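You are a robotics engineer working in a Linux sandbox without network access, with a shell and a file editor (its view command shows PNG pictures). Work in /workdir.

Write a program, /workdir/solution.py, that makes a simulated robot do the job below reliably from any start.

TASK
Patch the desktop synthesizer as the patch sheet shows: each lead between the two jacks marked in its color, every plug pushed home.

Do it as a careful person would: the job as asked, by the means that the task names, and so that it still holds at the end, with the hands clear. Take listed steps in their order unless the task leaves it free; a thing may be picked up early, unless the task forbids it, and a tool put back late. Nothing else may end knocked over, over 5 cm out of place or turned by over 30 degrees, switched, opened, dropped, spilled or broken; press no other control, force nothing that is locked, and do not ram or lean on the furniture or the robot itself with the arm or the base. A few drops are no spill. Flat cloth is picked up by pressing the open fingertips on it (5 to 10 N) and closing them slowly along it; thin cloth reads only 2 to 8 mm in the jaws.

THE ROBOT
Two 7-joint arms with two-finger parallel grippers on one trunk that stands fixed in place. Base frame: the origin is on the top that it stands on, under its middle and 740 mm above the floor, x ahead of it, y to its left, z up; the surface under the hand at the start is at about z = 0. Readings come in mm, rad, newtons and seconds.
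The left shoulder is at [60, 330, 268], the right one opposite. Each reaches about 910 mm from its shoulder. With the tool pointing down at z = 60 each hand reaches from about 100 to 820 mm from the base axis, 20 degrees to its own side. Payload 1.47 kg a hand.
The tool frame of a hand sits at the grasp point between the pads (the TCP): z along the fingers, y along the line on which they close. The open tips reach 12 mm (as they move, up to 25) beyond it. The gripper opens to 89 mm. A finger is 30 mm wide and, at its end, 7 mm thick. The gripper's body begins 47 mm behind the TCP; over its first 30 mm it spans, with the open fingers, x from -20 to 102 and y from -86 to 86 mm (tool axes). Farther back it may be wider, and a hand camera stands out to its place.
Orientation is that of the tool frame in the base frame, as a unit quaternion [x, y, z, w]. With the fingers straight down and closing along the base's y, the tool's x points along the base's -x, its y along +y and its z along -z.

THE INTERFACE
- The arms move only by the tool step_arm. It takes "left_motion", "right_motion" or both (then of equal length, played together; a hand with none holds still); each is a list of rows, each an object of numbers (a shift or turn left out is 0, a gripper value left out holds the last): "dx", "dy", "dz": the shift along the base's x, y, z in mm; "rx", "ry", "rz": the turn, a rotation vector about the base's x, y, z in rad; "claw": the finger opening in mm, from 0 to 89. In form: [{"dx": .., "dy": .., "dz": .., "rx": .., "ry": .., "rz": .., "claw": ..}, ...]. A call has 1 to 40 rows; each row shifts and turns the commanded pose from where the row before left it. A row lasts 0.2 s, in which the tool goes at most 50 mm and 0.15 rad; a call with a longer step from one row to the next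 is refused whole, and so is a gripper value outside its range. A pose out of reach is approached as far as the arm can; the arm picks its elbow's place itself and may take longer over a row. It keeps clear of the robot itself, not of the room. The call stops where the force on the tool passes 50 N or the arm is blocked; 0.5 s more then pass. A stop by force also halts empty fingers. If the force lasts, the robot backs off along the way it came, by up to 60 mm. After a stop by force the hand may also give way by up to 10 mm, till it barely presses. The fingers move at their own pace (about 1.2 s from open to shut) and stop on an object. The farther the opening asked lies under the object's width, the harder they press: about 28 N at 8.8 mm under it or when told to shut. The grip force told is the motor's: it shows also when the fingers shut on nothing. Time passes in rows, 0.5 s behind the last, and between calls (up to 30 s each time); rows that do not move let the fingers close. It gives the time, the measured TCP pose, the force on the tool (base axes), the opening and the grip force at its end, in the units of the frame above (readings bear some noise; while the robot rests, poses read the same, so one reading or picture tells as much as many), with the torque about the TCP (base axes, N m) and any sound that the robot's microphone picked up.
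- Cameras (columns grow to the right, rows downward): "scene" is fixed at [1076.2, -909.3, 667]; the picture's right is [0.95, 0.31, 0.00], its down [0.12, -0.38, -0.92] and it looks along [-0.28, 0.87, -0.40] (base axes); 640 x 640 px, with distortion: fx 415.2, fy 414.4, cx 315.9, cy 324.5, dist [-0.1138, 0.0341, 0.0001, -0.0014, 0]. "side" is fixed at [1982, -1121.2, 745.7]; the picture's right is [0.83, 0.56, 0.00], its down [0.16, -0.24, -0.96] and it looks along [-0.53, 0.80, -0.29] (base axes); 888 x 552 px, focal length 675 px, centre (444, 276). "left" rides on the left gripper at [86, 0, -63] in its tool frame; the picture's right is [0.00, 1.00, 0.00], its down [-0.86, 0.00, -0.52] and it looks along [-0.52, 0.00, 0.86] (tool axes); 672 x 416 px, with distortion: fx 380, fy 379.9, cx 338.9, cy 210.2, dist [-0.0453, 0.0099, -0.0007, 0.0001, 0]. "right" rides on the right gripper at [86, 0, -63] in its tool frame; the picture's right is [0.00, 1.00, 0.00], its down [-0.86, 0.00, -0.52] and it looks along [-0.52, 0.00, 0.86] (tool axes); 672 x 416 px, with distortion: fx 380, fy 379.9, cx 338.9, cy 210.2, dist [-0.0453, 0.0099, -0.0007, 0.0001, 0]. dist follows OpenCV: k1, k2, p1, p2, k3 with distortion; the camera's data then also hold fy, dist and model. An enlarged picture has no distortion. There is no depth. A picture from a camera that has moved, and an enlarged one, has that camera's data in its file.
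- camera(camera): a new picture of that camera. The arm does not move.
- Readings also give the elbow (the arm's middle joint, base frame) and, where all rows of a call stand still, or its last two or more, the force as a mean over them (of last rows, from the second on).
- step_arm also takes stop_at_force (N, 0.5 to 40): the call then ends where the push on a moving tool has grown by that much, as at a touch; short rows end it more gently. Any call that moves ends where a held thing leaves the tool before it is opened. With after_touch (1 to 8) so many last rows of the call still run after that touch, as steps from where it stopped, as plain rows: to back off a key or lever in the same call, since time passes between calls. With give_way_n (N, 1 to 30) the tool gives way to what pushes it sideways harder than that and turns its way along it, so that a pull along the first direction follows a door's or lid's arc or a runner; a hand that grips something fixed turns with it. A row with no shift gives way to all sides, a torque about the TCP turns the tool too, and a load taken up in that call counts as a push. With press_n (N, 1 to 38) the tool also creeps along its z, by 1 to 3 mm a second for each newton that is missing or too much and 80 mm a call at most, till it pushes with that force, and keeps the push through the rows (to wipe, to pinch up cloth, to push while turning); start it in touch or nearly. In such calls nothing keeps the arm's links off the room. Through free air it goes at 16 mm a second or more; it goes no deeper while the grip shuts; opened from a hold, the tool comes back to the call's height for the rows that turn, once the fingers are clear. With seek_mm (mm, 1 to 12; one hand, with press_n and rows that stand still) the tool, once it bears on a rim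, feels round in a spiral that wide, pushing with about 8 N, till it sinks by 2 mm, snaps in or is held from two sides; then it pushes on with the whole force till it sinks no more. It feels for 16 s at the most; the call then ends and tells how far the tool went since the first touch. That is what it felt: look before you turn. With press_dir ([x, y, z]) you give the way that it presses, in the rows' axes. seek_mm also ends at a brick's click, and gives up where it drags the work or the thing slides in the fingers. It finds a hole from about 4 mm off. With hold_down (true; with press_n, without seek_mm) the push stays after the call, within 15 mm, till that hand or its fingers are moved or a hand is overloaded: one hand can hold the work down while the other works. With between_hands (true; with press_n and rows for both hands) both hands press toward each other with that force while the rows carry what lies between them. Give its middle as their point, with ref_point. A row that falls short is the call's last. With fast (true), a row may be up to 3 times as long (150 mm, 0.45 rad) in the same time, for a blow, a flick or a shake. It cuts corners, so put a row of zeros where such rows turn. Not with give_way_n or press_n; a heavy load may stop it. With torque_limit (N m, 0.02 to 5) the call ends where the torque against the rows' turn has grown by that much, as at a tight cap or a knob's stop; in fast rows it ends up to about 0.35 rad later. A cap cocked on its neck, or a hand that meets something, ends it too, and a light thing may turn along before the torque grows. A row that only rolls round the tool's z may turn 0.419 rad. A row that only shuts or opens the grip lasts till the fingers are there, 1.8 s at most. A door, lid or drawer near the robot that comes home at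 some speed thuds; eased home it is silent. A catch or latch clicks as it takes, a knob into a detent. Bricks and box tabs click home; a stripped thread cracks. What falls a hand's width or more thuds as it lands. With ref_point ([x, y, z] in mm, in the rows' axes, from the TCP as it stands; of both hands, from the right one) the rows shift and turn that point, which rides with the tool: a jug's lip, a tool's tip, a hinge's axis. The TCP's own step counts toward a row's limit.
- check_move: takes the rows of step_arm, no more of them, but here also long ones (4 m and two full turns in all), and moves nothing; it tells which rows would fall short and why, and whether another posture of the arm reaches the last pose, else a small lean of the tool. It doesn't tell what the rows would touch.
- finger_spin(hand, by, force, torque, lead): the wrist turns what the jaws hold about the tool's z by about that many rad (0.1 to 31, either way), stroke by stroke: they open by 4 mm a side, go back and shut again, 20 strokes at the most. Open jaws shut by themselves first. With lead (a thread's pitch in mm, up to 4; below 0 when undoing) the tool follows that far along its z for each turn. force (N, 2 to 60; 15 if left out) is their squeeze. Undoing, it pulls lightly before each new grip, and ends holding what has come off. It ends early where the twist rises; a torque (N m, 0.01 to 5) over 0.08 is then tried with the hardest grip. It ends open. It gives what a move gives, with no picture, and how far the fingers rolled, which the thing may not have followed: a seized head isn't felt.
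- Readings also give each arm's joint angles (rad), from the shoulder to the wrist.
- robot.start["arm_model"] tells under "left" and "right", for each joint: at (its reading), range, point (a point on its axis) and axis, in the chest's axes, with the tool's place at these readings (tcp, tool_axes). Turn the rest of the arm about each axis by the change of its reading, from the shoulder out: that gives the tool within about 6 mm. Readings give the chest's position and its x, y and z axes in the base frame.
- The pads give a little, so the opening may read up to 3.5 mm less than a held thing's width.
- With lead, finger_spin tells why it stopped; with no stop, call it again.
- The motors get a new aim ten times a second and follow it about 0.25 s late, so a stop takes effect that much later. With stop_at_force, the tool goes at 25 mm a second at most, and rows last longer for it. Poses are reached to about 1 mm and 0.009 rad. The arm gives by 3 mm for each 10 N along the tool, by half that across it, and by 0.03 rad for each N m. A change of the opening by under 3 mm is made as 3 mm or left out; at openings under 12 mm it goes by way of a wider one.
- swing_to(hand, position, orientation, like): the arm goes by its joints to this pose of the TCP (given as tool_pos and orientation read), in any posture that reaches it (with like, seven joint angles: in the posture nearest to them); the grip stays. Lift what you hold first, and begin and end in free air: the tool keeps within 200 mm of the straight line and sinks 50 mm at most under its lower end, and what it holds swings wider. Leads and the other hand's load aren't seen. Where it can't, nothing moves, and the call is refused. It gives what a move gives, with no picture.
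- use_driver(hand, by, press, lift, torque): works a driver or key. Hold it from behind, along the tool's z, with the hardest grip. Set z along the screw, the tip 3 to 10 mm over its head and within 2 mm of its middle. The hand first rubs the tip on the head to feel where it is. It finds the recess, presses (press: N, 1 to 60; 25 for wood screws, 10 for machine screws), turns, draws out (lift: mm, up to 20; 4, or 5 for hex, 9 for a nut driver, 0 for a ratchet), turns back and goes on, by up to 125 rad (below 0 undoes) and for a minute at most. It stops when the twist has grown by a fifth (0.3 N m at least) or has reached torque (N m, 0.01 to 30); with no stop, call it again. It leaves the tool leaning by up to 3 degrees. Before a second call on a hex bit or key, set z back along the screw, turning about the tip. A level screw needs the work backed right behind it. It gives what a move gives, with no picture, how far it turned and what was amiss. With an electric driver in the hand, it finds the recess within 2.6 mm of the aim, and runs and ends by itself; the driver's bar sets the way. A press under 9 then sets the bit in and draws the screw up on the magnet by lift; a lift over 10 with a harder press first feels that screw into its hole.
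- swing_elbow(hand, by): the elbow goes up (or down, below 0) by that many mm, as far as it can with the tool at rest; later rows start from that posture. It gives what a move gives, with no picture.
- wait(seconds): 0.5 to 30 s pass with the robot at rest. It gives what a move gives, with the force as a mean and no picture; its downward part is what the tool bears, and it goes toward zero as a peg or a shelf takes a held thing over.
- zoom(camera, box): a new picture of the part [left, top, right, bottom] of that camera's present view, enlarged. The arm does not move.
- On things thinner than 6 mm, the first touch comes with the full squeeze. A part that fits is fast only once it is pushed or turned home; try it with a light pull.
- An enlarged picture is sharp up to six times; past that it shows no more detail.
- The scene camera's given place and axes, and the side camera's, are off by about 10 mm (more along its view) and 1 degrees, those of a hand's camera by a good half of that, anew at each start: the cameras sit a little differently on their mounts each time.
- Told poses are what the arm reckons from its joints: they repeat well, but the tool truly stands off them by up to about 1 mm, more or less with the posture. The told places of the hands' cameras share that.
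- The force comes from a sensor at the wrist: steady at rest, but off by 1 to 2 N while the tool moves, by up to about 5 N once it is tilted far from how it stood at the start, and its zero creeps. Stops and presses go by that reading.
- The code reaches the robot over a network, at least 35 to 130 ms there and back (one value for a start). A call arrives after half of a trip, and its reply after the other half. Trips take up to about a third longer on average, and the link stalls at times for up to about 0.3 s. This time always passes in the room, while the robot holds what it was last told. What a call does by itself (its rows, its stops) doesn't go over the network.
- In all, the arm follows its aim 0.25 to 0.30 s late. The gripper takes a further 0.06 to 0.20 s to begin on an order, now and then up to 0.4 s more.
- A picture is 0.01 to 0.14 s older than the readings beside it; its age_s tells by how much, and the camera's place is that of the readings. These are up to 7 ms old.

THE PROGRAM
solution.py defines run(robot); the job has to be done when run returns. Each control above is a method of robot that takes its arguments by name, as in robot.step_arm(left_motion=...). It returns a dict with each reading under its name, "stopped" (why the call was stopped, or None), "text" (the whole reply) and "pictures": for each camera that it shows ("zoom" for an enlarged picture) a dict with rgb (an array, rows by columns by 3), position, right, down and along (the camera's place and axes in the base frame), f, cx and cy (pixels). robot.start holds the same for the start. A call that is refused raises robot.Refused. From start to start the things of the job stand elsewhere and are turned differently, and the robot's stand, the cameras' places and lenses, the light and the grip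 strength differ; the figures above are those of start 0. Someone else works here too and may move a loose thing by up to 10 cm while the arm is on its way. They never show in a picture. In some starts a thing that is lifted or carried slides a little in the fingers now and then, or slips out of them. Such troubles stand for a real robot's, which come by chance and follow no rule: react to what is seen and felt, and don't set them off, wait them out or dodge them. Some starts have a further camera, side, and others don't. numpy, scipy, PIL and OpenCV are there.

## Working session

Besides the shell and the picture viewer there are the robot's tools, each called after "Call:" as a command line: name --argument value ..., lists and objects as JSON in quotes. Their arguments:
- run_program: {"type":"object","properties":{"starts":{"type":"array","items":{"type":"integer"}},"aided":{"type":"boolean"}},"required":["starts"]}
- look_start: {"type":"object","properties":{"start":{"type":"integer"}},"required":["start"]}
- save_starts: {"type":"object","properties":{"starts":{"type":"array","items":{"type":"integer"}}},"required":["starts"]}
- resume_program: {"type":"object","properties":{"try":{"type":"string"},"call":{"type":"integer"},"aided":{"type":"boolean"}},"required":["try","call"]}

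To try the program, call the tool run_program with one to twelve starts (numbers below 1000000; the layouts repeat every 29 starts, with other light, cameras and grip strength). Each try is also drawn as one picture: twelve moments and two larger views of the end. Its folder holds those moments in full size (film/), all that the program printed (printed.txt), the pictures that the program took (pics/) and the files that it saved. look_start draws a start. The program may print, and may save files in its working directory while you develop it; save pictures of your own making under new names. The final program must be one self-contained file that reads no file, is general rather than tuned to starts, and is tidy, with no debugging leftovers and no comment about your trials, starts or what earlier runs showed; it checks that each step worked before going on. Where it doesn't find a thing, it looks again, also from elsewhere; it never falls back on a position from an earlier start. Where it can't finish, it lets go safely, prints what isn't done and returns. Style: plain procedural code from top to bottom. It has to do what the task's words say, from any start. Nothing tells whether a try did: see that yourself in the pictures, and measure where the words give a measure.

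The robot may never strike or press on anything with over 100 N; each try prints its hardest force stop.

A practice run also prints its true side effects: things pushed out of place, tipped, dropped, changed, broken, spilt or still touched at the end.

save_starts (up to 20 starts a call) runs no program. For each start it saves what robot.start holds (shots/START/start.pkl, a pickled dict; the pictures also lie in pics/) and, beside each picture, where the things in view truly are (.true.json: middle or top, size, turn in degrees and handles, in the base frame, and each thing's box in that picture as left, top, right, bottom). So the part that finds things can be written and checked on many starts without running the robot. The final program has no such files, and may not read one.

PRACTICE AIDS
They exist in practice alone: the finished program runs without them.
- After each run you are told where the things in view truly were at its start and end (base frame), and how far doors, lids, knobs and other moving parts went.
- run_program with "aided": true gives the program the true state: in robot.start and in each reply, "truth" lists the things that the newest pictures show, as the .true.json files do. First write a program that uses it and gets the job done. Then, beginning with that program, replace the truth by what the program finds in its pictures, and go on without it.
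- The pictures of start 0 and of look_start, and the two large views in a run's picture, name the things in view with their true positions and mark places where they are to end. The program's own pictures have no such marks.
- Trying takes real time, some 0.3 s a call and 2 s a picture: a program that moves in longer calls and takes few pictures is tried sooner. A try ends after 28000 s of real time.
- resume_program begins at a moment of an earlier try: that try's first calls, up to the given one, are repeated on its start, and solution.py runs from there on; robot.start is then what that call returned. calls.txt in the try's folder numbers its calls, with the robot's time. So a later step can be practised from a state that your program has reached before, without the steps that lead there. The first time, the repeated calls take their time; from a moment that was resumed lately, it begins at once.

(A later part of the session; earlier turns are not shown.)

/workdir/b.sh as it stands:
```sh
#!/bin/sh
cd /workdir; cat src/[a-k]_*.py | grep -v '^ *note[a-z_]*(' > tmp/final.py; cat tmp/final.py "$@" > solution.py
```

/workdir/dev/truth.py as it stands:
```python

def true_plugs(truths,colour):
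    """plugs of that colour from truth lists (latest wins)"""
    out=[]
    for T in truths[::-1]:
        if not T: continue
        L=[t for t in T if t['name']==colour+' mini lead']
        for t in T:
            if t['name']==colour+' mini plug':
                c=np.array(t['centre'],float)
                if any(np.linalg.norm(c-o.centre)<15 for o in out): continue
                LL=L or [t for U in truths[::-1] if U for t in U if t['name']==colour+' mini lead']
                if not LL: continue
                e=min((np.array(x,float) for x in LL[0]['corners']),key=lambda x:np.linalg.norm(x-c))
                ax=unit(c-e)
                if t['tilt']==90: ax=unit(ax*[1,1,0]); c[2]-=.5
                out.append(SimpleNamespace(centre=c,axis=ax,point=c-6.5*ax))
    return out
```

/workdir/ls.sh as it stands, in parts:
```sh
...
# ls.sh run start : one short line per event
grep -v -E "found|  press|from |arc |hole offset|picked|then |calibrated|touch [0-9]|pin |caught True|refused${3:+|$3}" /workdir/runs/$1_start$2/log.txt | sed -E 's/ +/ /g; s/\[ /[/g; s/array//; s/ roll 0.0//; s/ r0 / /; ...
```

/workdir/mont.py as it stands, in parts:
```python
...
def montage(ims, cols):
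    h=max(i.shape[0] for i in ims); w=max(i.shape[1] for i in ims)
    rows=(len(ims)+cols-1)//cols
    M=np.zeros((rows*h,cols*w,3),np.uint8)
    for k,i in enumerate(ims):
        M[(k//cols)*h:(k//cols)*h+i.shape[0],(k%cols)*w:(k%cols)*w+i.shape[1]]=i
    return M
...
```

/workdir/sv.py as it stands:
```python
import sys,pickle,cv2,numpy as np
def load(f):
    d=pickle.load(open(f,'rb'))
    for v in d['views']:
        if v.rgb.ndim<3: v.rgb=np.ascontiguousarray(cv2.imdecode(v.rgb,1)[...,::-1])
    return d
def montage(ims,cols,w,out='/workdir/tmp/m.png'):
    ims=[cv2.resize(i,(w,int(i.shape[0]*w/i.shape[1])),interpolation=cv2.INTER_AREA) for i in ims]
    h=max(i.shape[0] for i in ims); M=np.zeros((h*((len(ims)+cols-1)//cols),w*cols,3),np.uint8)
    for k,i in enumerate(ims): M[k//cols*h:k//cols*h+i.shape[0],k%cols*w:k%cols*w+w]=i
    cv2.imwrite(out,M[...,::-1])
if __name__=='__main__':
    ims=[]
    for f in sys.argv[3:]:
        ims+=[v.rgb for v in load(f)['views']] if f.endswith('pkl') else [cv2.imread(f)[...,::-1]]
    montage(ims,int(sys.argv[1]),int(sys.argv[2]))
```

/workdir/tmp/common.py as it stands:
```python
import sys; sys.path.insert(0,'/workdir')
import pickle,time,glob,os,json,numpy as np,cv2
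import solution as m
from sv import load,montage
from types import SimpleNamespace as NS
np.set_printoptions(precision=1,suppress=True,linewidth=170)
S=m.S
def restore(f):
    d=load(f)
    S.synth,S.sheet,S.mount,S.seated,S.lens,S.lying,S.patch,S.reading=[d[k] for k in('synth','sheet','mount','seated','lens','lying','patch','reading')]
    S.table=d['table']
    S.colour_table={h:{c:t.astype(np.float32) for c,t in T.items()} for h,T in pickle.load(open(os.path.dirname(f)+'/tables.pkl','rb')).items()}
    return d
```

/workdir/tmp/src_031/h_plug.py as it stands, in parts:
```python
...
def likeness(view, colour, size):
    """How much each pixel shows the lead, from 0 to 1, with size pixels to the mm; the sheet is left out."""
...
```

```bash
cd /workdir && f(){ echo -n "$1: "; awk -v a=$2 -v b=$3 '$2>=a && $2<=b {printf "%s %s; ", $2, substr($4,1,4)}' runs/031_start$1/calls.txt; echo; }; f 294 651 675.5; f 295 484 509.6; f 298 1027 1036.1; f 300 606 632.6; f 307 2289 2297.3; cat tmp/t9.py | head -50; cat tmp/d3.py | head -60
```

```text
294: 651.5 step; 651.6 zoom; 653.1 swin; 654.4 swin; 655.9 swin; 658.0 swin; 659.2 swin; 660.7 swin; 662.1 swin; 664.2 swin; 665.5 swin; 667.8 swin; 669.5 swin; 671.4 swin; 672.8 swin; 673.9 swin; 675.3 swin; 675.4 zoom; 
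295: 484.1 step; 484.2 zoom; 493.4 swin; 494.8 swin; 496.4 swin; 497.8 swin; 499.9 swin; 501.1 swin; 502.3 swin; 503.8 swin; 505.7 swin; 507.1 swin; 508.1 swin; 509.5 swin; 509.6 zoom; 
298: 1027.9 wait; 1027.9 zoom; 1030.0 swin; 1031.4 swin; 1032.4 swin; 1033.7 swin; 1034.7 swin; 1036.0 swin; 1036.1 zoom; 
300: 606.5 step; 606.6 zoom; 614.2 swin; 615.5 swin; 617.6 swin; 618.8 swin; 620.3 swin; 621.5 swin; 623.5 swin; 625.5 swin; 627.0 swin; 628.9 swin; 630.2 swin; 631.3 swin; 632.5 swin; 632.6 zoom; 
307: 2289.8 step; 2291.3 swin; 2292.5 swin; 2293.6 swin; 2294.9 swin; 2295.9 swin; 2297.2 swin; 2297.3 zoom; 
import sys,os; sys.path.insert(0,'/workdir')
import pickle,time,glob,numpy as np,cv2,json
import solution as m
from types import SimpleNamespace as NS
np.set_printoptions(precision=1,suppress=True,linewidth=170)
S=m.S
exec('\n'.join(l for l in open('/workdir/dev/notes.py').read().split('def note_held')[0].split('def describe')[1:]).join(['def describe','']),m.__dict__)
L=pickle.load(open('/workdir/tmp/layouts.pkl','rb'))
RL=pickle.load(open('/workdir/tmp/layouts_real.pkl','rb'))
import copy
def setup(s):
    d=copy.deepcopy(RL.get(s) or L[s])
    m.get_ready(NS(start=pickle.load(open(f'/workdir/shots/{s}/start.pkl','rb'))))
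    S.synth,S.sheet,S.patch=d['synth'],d['sheet'],d['patch']; S.free_height=190; S.lying=d['lying']
    for c,p in S.lying.items():
        if len(p)==1: p.append(NS(point=p[0].point-294*p[0].axis,axis=-p[0].axis))
    def lane(c,a,b,w):
        A,B=S.lying[a],S.lying[b]
        S.lying[c]=[NS(point=p.point+w*(min(B,key=lambda o:np.linalg.norm(o.point-p.point)).point-p.point),axis=p.axis) for p in A]
    if s not in RL: lane('pink','yellow','blue',.5); lane('white','yellow','blue',-.5); lane('purple','red','green',-1)
    m.map_table()
    S.laid_at={c:[] for c in S.patch}
    S.reading=dict(S.reading)
    for h in m.HANDS: S.reading[h+'_joint angles']=m.PARKED
def play(N=8):
    for c in m.lead_order()[:N]:
        for k in range(4):
            if not m.loose_count(c): break
            t=time.time(); p=m.choose_plan(c,S.lying[c])
            print(c[:3] if k==0 else '|',p and m.describe(p).replace('array','').replace('  ',' '),'%.0fs'%(time.time()-t),end='\n' if p is None or k==3 or p.jack is not None and m.loose_count(c)==1 else ' ')
            if p is None: break
            S.reading[p.taking.hand+'_joint angles']=p.posture; S.reading[m.other_hand(p.taking.hand)+'_joint angles']=m.PARKED
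            if p.jack is None: S.lying[c]=p.laid; S.laid_at[c].append(p.laid[0].point); continue
            S.seated[p.jack]=c
            S.lying[c]=p.laid
        for j in S.patch[c]: S.seated[j]=c
        S.lying[c]=[]
if __name__=='__main__':
  for s in map(int,sys.argv[1:]):
    setup(s); print('start',s,'feet',np.array([m.to_frame(S.synth,m.foot_of(h)) for h in m.HANDS])[:,:2].ravel().round())
    play(int(os.environ.get('N',8)))
exec(open('/workdir/tmp/t9.py').read().split("if __name__")[0])
exec(open('/workdir/dev/x2.py').read().split('def _run')[0],m.__dict__)
def why(t,way):
    arm=S.arms[t.hand]; q=t.tracks[1]
    for i,st in enumerate(way):
        q2,ok=m.solve_joints(arm,q,m.station_pose(st),5); lm=m.limit_margin(arm,q2); cl=m.clearance(arm,q2,m.PARKED)
        good=ok&(lm>.14)&(cl>0)
        if not good.any():
            k=np.argmax(ok*1+(lm>.14)+np.clip(cl,-50,0)/100); x=q2[k]
            g=m.gaps(arm,x); c=m.sphere_centres(arm,x)[0]; r=m.room_at(c)-arm.padded
            r[~arm.moving]=999
            jl=np.minimum(x-arm.limits[:,0],arm.limits[:,1]-x).argmin()
            return 'at %d/%d %s y%d: '%(i,len(way),m.to_frame(S.synth,st.place).round().astype(int),np.degrees(m.wrap(st.yaw-S.synth.yaw)))+('unreached ' if not ok[k] else '')+('limit q%d '%jl if lm[k]<=.14 else '')+('clear %d oth %d(%d-%d) own %d(%d-%d) room %d(%d)'%(cl[k],g[0][0],g[0][2],g[0][3],g[1][0],g[1][1],g[1][3],r.min(),r.argmin()) if cl[k]<=0 else '')
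        q=q2[good]
    return 'ok'
def explain(c,plugs,n=10,rolls=(0,)):
    opts=m.takings([g for p in plugs for g in m.seating_grips(p,rolls)],None); hang=m.seated_jack(c) is None; seen=set(); A=m.arch_points()
    print(c,'takings',[(t.hand[0],round(np.degrees(t.tilt))) for t in opts])
    for hope,cost,t,j,far,yaw in m.seating_choices(c,opts):
        key=(t.hand,j,id(far) if hang else yaw)
        if key in seen: continue
        seen.add(key); st=m.seating_stations(j,yaw); legs=m.seating_legs(t,st[0],far,hang,A)
        print(' %.1f %s j%d yaw %d far %s'%(hope,t.hand[0],j,np.degrees(m.wrap(yaw-S.synth.yaw)),m.to_frame(S.synth,far.point).round().astype(int)),'hang blocked' if legs is None else why(t,sum(legs,[])+m.way_through(t.hand,st+[m.raised(st[-1],215)])))
        if len(seen)>=n: break
def P(u,v,yaw,dip=0,z=-41): return m.lying_plug(m.to_base(S.synth,[u,v,z]),S.synth.yaw+np.radians(yaw),np.radians(dip))
exec(sys.argv[1])
```

```bash
cd /workdir && g(){ echo "--- $1"; awk -v a=$2 -v b=$3 '$1>=a && $1<=b' runs/031_start$1/log.txt | grep -v -E 'hole|hooked' | sed -E 's/ +/ /g; s/\[ /[/g; s/^ ?[0-9]+\.[0-9] //; s/False//; s/press/p/' | cut -c1-60 | tr '\n' '|'; echo; }; g 307 2050 2265; g 291 985 1064; g 291 1700 1740; g 294 1950 1990
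```

```text
--- 307
touch 25.7 F [1.1 1. 1.4] w12.0|pin 1.64 [15.3 -0.2 37.8]|arc [-19. 0.4 23.4] F [-2.9 0.1 3.5] w12.0|arc [-13.7 0.8 25.8] F [-2.5 1. 6.1] w11.2|arc [-9.8 0.2 27.2] F [-2.8 0.6 5.5] w11.2|arc [-6. -0.1 28.4] F [-1.8 1.4 5. ] w11.2|arc [-0.8 -0. 29.1] F [-1.5 -0. 3.3] w11.2|arc [1.4 -0.5 28.7] F [-1.8 0.7 3.6] w11.2|caught True sunk 3.70|rock -0.30 [-1. 2.1 4.1]|rock -0.10 [-0.8 3.2 5.3]|rock 0.07 [-3.2 -1.3 4.9]|sideways [-2.9 2. -0.8]|from 16.64|p 16.97 [-2.3 0.7 4.4] |p 16.97 [-2.3 0.4 7.5] |p 16.77 [-3.5 0.1 10.9] |p 13.96 [-0.4 0.4 9.9] |p 13.94 [-1.8 1.1 13.8] |p 13.69 [-3. 0.6 16.9] |p 13.66 [-2.4 -0.7 19.9] |p 12.99 [-3.4 0.4 23. ] |p 12.97 [-4.1 1.9 27.6] |p 12.87 [-2.9 1.6 26.9] |p 12.71 [-1.6 0.9 27.7] |p 11.19 [-0.5 -1.7 26.2] |p 10.81 [-1.7 0.2 28.3] |p 7.74 [-1.1 0.2 24.5] |p 5.94 [-0.5 0. 25. ] |p 3.54 [-1.8 0. 24.6] |p 2.54 [-0.7 -0.4 24.5] |p 0.64 [-0.5 -0.2 25. ] |p -0.62 [-1.7 0.8 27.3] |stuck F [-1.5 8.5 6.9] w11.2|regrip F [1.2 2.6 5.2] w11.2|from 6.16|p 6.19 [-1.5 1. 8.4] |p 6.21 [-2. 1. 12.] |p 6.12 [-4.7 2.2 18.6] |p 6.16 [-3.3 -0.3 20.7] |p 6.11 [-5. 2.4 25.2] |p 6.18 [-3.7 0.1 27.4] |p 6.20 [-3.7 1.9 30.9] |p 6.20 [-5. 2.6 36.6] |p 6.21 [-5.2 1.1 39.5] |p 6.20 [-1.7 -0.2 37.5] |p 2.50 [-1.1 -0.9 33.8] |p 2.48 [-1.9 -0.2 37.6] |p 1.18 [-2.5 -0.6 39.2] |p 0.47 [-1.1 -1.1 39.2] |p -0.53 [-0.9 -1.4 38.9] |stuck F [0.4 5.6 13. ] w10.8|regrip F [0.7 2. 3.6] w11.2|from -1.23|stuck F [0.7 2. 3.6] w11.2|The white lead: the plug did not go home|== fail_white 15 real 4130 cpu 123|plan white l j18 0.4 t55 r0 yaw -40 H 135 |seen 0.83 [245.1 -61.6 -33.1] yaw -75 dip 37 off 19 |then l j18 0.9 t55 r-13 yaw -40 H 135 |picked F [1.2 -0.5 1.8] w11.6|touch 26.1 F [1.2 -0.3 2.2] w11.6|pin 1.60 [12.1 -1.3 39.5]|arc [-12.5 1.7 25.8] F [1.2 0. 3.3] w11.2|arc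 [-8.2 1.3 25.8] F [0.2 -0.2 5.2] w11.2|arc [-4.6 1.4 25.9] F [-0.3 -0.1 4.9] w11.2|caught  sunk 4.86|touch 25.8 F [1.1 -0.2 2.4] w11.2|pin 1.72 [12.6 -2. 38.9]|arc [-17.7 1.7 25.5] F [-1.5 -2.1 6.1] w11.2|arc [-12.4 1.9 25.7] F [0.1 0.4 4.7] w11.2|arc [-8.5 1.5 26. ] F [-0.3 -0.3 5.1] w11.2|arc [-4.1 0.5 25.8] F [0.1 -0.4 5.4] w11.2|arc [-0.7 1. 25.7] F [-0.2 0.2 5.1] w11.2|arc [1.8 1.3 25.6] F [-0.3 -0.3 4.9] w11.2|caught True sunk 5.18|sideways [-0. 0.2 0.1]|touch 25.6 F [1.4 0.2 2.7] w11.2|pin 1.63 [13.4 -1.8 38.6]|arc [-14.1 1.4 25.6] F [1.2 -0.7 3.6] w11.2|arc [-10.4 1.8 25.4] F [-0.2 0.2 5. ] w11.2|arc [-6.3 1. 25.5] F [1.1 0.4 2.7] w11.2|caught  sunk 5.81|touch 25.4 F [1.1 0.2 2.4] w11.2|pin 1.67 [12.9 -1.9 38.5]|arc [-17.4 1.2 24.6] F [-2.9 -2.4 5.3] w11.2|arc [-15.7 0.6 26. ] F [-6.7 -1.3 7. ] w11.2|arc [-9.9 -0.3 29.2] F [-4.6 -0.5 7.3] w11.2|arc [-5.7 0.1 30.6] F [-3.7 0.3 6.8] w11.2|arc [0.2 -0.4 31.3] F [-0.1 0.1 4.9] w11.2|arc [2.7 -0.5 30.9] F [-0.4 -0.2 5.4] w11.2|caught True sunk -0.06|rock -4.63 [-0.2 1.2 4.9]|rock -4.33 [-0.5 1.2 6.9]|rock -4.39 [-1.5 -0.2 3.2]|rock -4.61 [-1.5 -1.7 4.9]|rock -4.20 [0. 0.7 6.1]|rock -4.15 [-2.1 2.3 5.8]|sideways [-0.4 -0.1 -0.1]|
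--- 291
arc [-7.8 -0.5 26.7] F [-10. 0.9 4.4] w11.3|arc [-2.3 -0.2 27.9] F [-8.4 1.1 4.3] w11.3|arc [9. -1.4 28.6] F [-0.3 0.5 4.1] w11.3|caught True sunk 2.67|rock -1.80 [0.5 0.5 4.8]|rock -1.83 [-1.9 0.5 4.8]|rock -1.84 [0.7 -0.5 5.4]|rock -1.87 [2.3 1.1 4.9]|rock -1.76 [-0.7 2.1 5.7]|rock -1.77 [-0.3 -1.6 3.9]|sideways [0.1 0.3 0. ]|touch 28.7 F [0.2 0.3 0.7] w11.3|pin 1.48 [-2.3 0.5 47.5]|arc [0.8 -0.3 26.4] F [1.6 -0.1 0.4] w11.3|caught  sunk 2.35|rock -0.72 [-1.4 2.1 4.9]|rock -0.27 [-5.1 3.6 5.1]|rock -0.33 [-1. -2.4 3.5]|rock -0.57 [2.5 1.1 5.6]|rock -0.32 [-1.5 6.9 4.8]|rock -0.19 [-1.2 2.3 4.6]|sideways [-4.1 4.4 -1.4]|from 12.65|p 12.38 [0.8 0.9 4.3] |p 12.12 [0.7 2.7 7.4] |p 11.45 [0.2 1.9 9.4] |p 10.65 [-0.1 2.8 11.6] |p 9.56 [0.6 2. 13.4] |p 9.56 [-0.6 3.3 16.9] |p 9.56 [0.1 3.3 19.8] |p 9.54 [0.7 3.2 22.4] |p 9.62 [0.1 3.1 26.5] |p 9.52 [0.1 4. 28.5] |p 9.52 [0. 0.9 26.9] |p 9.56 [0. 1.5 28.7] |p 9.30 [0.4 0.2 29.6] |p 9.30 [0.4 0.4 29.7] |p 9.30 [0.4 0.2 29.4] |stuck F [-2.4 -9.3 7.9] w11.3|regrip F [3.2 -11.8 0.3] w11.6|from 2.99|p 2.82 [-3.5 -3.9 4.4] |p 1.45 [-3.8 -0.1 6.5] |p 1.02 [-2.6 0.5 9.2] |p 0.56 [-2. 0.6 12. ] |p 0.20 [-2.1 1.8 14.4] |p -0.53 [-1. 2.3 16.7] |stuck F [-0.6 -4. 4.7] w11.3|regrip F [-0.2 -6.4 0.4] w11.6|from 5.73|p 6.37 [-0.5 -2.3 1.8] |p 6.26 [-1.3 2.4 6.8] |p 6.10 [-1.9 3.3 11.4] |p 6.04 [-1.5 3. 14.2] |p 5.98 [-0.8 2.5 16.8] |p 2.92 [0.4 -0.5 13.8] True|
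--- 291
arc [-15.9 0.1 26.3] F [-7.5 1.2 4.3] w11.3|arc [-11.5 0. 28. ] F [-6. -0. 2.4] w11.3|arc [-7. 0.6 28.8] F [-5.4 -0.9 2. ] w11.3|arc [-3.2 0.4 29.6] F [-4.4 0.2 1.9] w11.3|arc [1.5 0.4 29.2] F [-4.5 -1.1 1.2] w11.3|caught True sunk 3.78|rock -0.29 [1.5 -2.3 3.2]|rock 0.01 [2.2 -3.4 4.6]|sideways [-5.2 3.4 -2. ]|from 17.19|p 16.67 [-2. -0.5 4.6] |p 15.77 [-1.6 -1.2 8.9] |p 15.42 [-1.1 -1.8 11.8] |p 14.35 [-1.8 -2.4 15.7] |p 14.19 [-2.1 -3.1 20.4] |p 14.04 [-2.1 -3.6 25.2] |p 13.06 [-3. -1.3 25.6] |p 11.83 [-1.2 -1.1 25.9] |p 11.23 [-1.1 -1.1 26.8] |p 10.34 [-0.4 -0.5 27.9] |p 10.24 [-0.4 -0.9 28.1] |p 9.64 [-1. -0.9 29.3] |p 9.24 [-1.1 -1.1 29.8] |p 9.24 [-1.1 -1.3 29.7] |p 9.25 [0.5 -0.9 29.6] |p 9.25 [0.3 -0.9 29.6] |stuck F [2.9 -7.6 1.6] w11.3|regrip F [-1. -9. -2.1] w11.6|from 7.92|p 6.85 [0.8 1.2 6.6] |p 4.96 [0.8 2.8 6.3] |p 3.94 [-0.1 0.3 9.7] |p 2.77 [-1.5 -1.2 14.7] |p 2.27 [-1.1 -1.9 17.4] |p 0.07 [-1.7 -2.5 17.6] |p -1.20 [-1.3 0.6 17.7] True|
--- 294
arc [-19.6 -0.7 22.7] F [-2.6 1.1 1.7] w11.8|arc [-18.1 -0.5 23.3] F [-6.8 0.8 4.8] w11.8|arc [-14.6 -0.4 25.3] F [-7.6 1. 5.2] w11.8|arc [-9.4 -0.7 26.1] F [-6.1 1. 3.5] w11.1|arc [-6.8 -0.7 26.4] F [-8.4 1.2 3. ] w11.1|arc [-3. -0.7 26.4] F [-8.6 2.6 2. ] w11.1|arc [1.5 -0.1 26. ] F [-7.8 1.2 4.1] w11.1|caught True sunk 6.00|sideways [-4.2 1.1 -0. ]|from 15.69|p 15.13 [0.9 -2.2 5.7] |p 12.70 [1.7 -1.5 5. ] |p 11.92 [-0.5 -1.9 8.1] |p 10.95 [0.8 -1.6 9.7] |p 10.86 [0.4 -4.9 17.2] |p 10.85 [-0.5 -3.6 20.3] |p 10.88 [0.9 -4.6 24.5] |p 10.87 [0.1 -3.3 27.8] |p 10.87 [-0.1 -4.4 30.2] |p 10.89 [1. -1.9 28.7] |p 10.85 [1. -0.3 28. ] |p 10.85 [-0.5 -1.9 30.7] |stuck F [0.7 9.2 4. ] w11.1|regrip F [0.3 9.7 0.5] w11.5|from 7.95|p 6.37 [0.3 3.6 2.9] |p 5.14 [0.2 2.1 5.1] |p 4.23 [0.3 -0.5 8.1] |p 2.23 [-0.6 -0.9 10.4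] |p 0.02 [-0.4 -0.5 10.3] True|p -0.48 [-0.5 -2.3 14.4] True|
```

```bash
cd /workdir && for s in 295 307 312 291 294 303; do echo "--- $s"; grep -E 'found white|no way|no good' runs/031_start$s/log.txt | sed -E 's/ +/ /g; s/\[ /[/g; s/found white//; s/The white lead: //; s/ to take.*//' | tr '\n' '|' | cut -c1-700; echo; done; grep -h 'no good' runs/031_*/log.txt | grep -o '(.*mm)' | tr '\n' ' '
```

```text
--- 295
 129.9  0.73 [-90.9 9.1 -2.4] [0.4 0.4 -0.8]| 182.9  0.78 [92.8 -23.4 -1.3] [0.3 0.5 -0.8]|1816.2 no way|1831.2  0.72 [285.2 -204.4 -31.5] [-0.2 -0.9 0.3]|1846.9  0.60 [276. 88.3 -38. ] [0. 1. -0.1]|

--- 307
 143.0  0.65 [-167.5 92.9 -42. ] [0.7 0.4 -0.6]| 199.1  0.74 [-124.9 -21.6 -3.2] [0.4 -0.5 0.8]|1811.1 no way|1846.2  0.84 [257.3 119. -35.5] [-0.1 1. -0.1]|1862.3  0.84 [294.1 -171.2 -34.6] [0.1 -1. 0. ]|2367.1  0.61 [244.8 -56.2 -34.7] [0.3 -0.5 -0.8]|2405.6  0.65 [243.5 -57.3 -32.6] [0.2 -0.6 -0.8]|

--- 312
 129.3  0.73 [-91.7 8.2 -0.3] [0.4 0.4 -0.8]| 180.6  0.76 [92.6 -24.4 -0.2] [0.3 0.5 -0.8]|1680.0 no way|1694.7  0.84 [300.8 -183.4 -34.4] [0.1 -1. 0. ]|1710.0  0.66 [281.2 109.2 -36.6] [-0. 1. -0.]|

--- 291
 161.4  0.88 [276.7 63.5 -34.9] [0.1 1. 0. ]| 189.6  0.74 [124.8 -55.3 -1.8] [0.4 0.3 -0.9]| 218.1 no way| 244.2  0.93 [276.4 63.4 -35.2] [0.1 1. -0. ]| 291.5  0.69 [248. -225. -32.6] [-0.4 -0.5 0.8]|

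--- 294
 172.2  0.86 [252.5 108.4 -34.9] [-0.2 1. -0.1]| 172.2  0.71 [291.5 -182.4 -36.8] [0.1 -1. -0.1]|2364.3 the fingers got no good hold of the plug (0.0 mm)|2429.6  0.65 [-144.1 -234.6 -37.9] [0.2 0.7 0.6]|2429.6 no way|2453.7  0.60 [-239.8 -175.9 -39. ] [0.6 0.5 0.7]|2453.7 no way|2511.2  0.61 [-239. -175.3 -38.1] [0.6 0.5 0.7]|2511.2 no way|2548.5  0.60 [41.1 -90.3 -34.9] [0.3 -0.2 -0.9]|

--- 303
 172.1  0.87 [274.9 49.6 -36.4] [0.1 1. 0.1]| 172.1  0.71 [249.8 -240.7 -26.6] [-0.2 -0.9 -0.4]| 468.1 no way| 496.4  0.76 [16.8 9.3 -4.5] [0.3 0.3 -0.9]| 496.4 no way| 512.7  0.75 [39.2 -23.4 -4.3] [0.4 0.1 -0.9]| 512.7 no way|2080.7 The orange lead: the fingers got no good hold of the plug (0.0 mm)|2671.7  0.60 [-547.2 -190.6 -22. ] [0.3 -0.9 0.4]|2671.7 no way|2759.5  0.62 [-152.6 -214.3 43.1] [-0.2 -0.2 -1. ]|2759.5 no way|3143.4  0.73 [-142.8 -36.1 11.6] [-0.8 0.6 0.2]|3143.4 no way|

(0.0 mm) (0.0 mm) (0.0 mm) (0.0 mm) (0.0 mm) 
```

```bash
cd /workdir && ./b.sh dev/truth.py && ls runs/031_start294/views | awk '$1>"23"' | tr '\n' ' '; ls runs/031_start303/views | awk '$1>"04" && $1<"053"' | tr '\n' ' '; cat > tmp/w1.py <<'E'
from common import *
ims=[]
for f in sys.argv[2:]:
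    d=restore(f)
    for v in d['views'][:3]:
        L=m.likeness(v,sys.argv[1],v.f/(1.1*v.told[0][2]))
        ims.append(np.concatenate([v.rgb,np.repeat((255*np.clip(L,0,1)).astype(np.uint8)[...,None],3,2)],0))
montage(ims,3,640)
E
python3 tmp/w1.py white runs/031_start294/views/238*_search.pkl runs/031_start303/views/0496_search.pkl
```

```text
2345_plug.pkl 2351_plug.pkl 2398_search.pkl 2414_search.pkl 2429_search.pkl 2453_search.pkl 2486_check.pkl 2511_search.pkl 2529_search.pkl 2548_search.pkl 2565_plug.pkl 2601_tip.pkl 2660_check.pkl 2687_check.pkl tables.pkl 0404_plug.pkl 0412_plug.pkl 0468_plug.pkl 0496_search.pkl 0512_search.pkl Traceback (most recent call last):
  File "/workdir/tmp/w1.py", line 4, in <module>
    d=restore(f)
  File "/workdir/tmp/common.py", line 9, in restore
    d=load(f)
  File "/workdir/sv.py", line 3, in load
    d=pickle.load(open(f,'rb'))
                  ~~~~^^^^^^^^
FileNotFoundError: [Errno 2] No such file or directory: 'runs/031_start294/views/238*_search.pkl'
```

View /workdir/tmp/m.png

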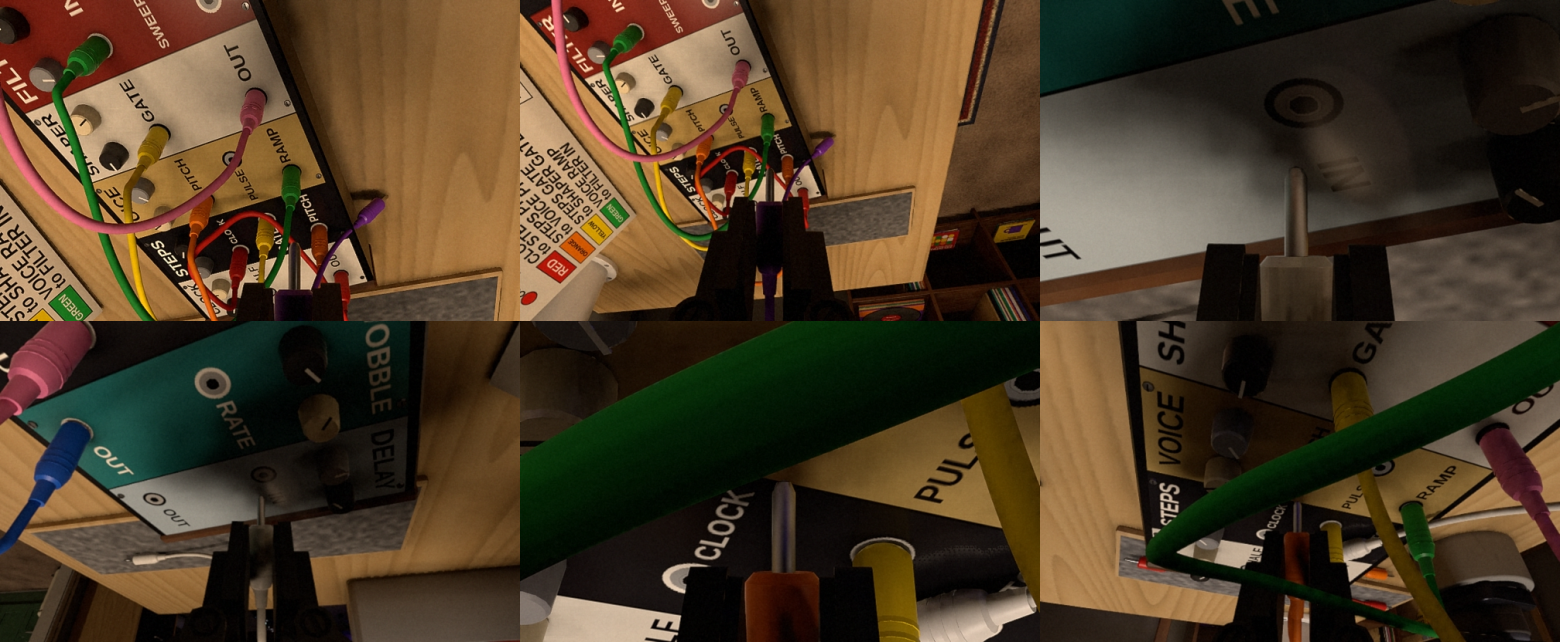

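```bash
cd /workdir && python3 tmp/w1.py white runs/031_start294/views/2398_search.pkl runs/031_start303/views/0496_search.pkl && echo ok
```

```text
ok
```

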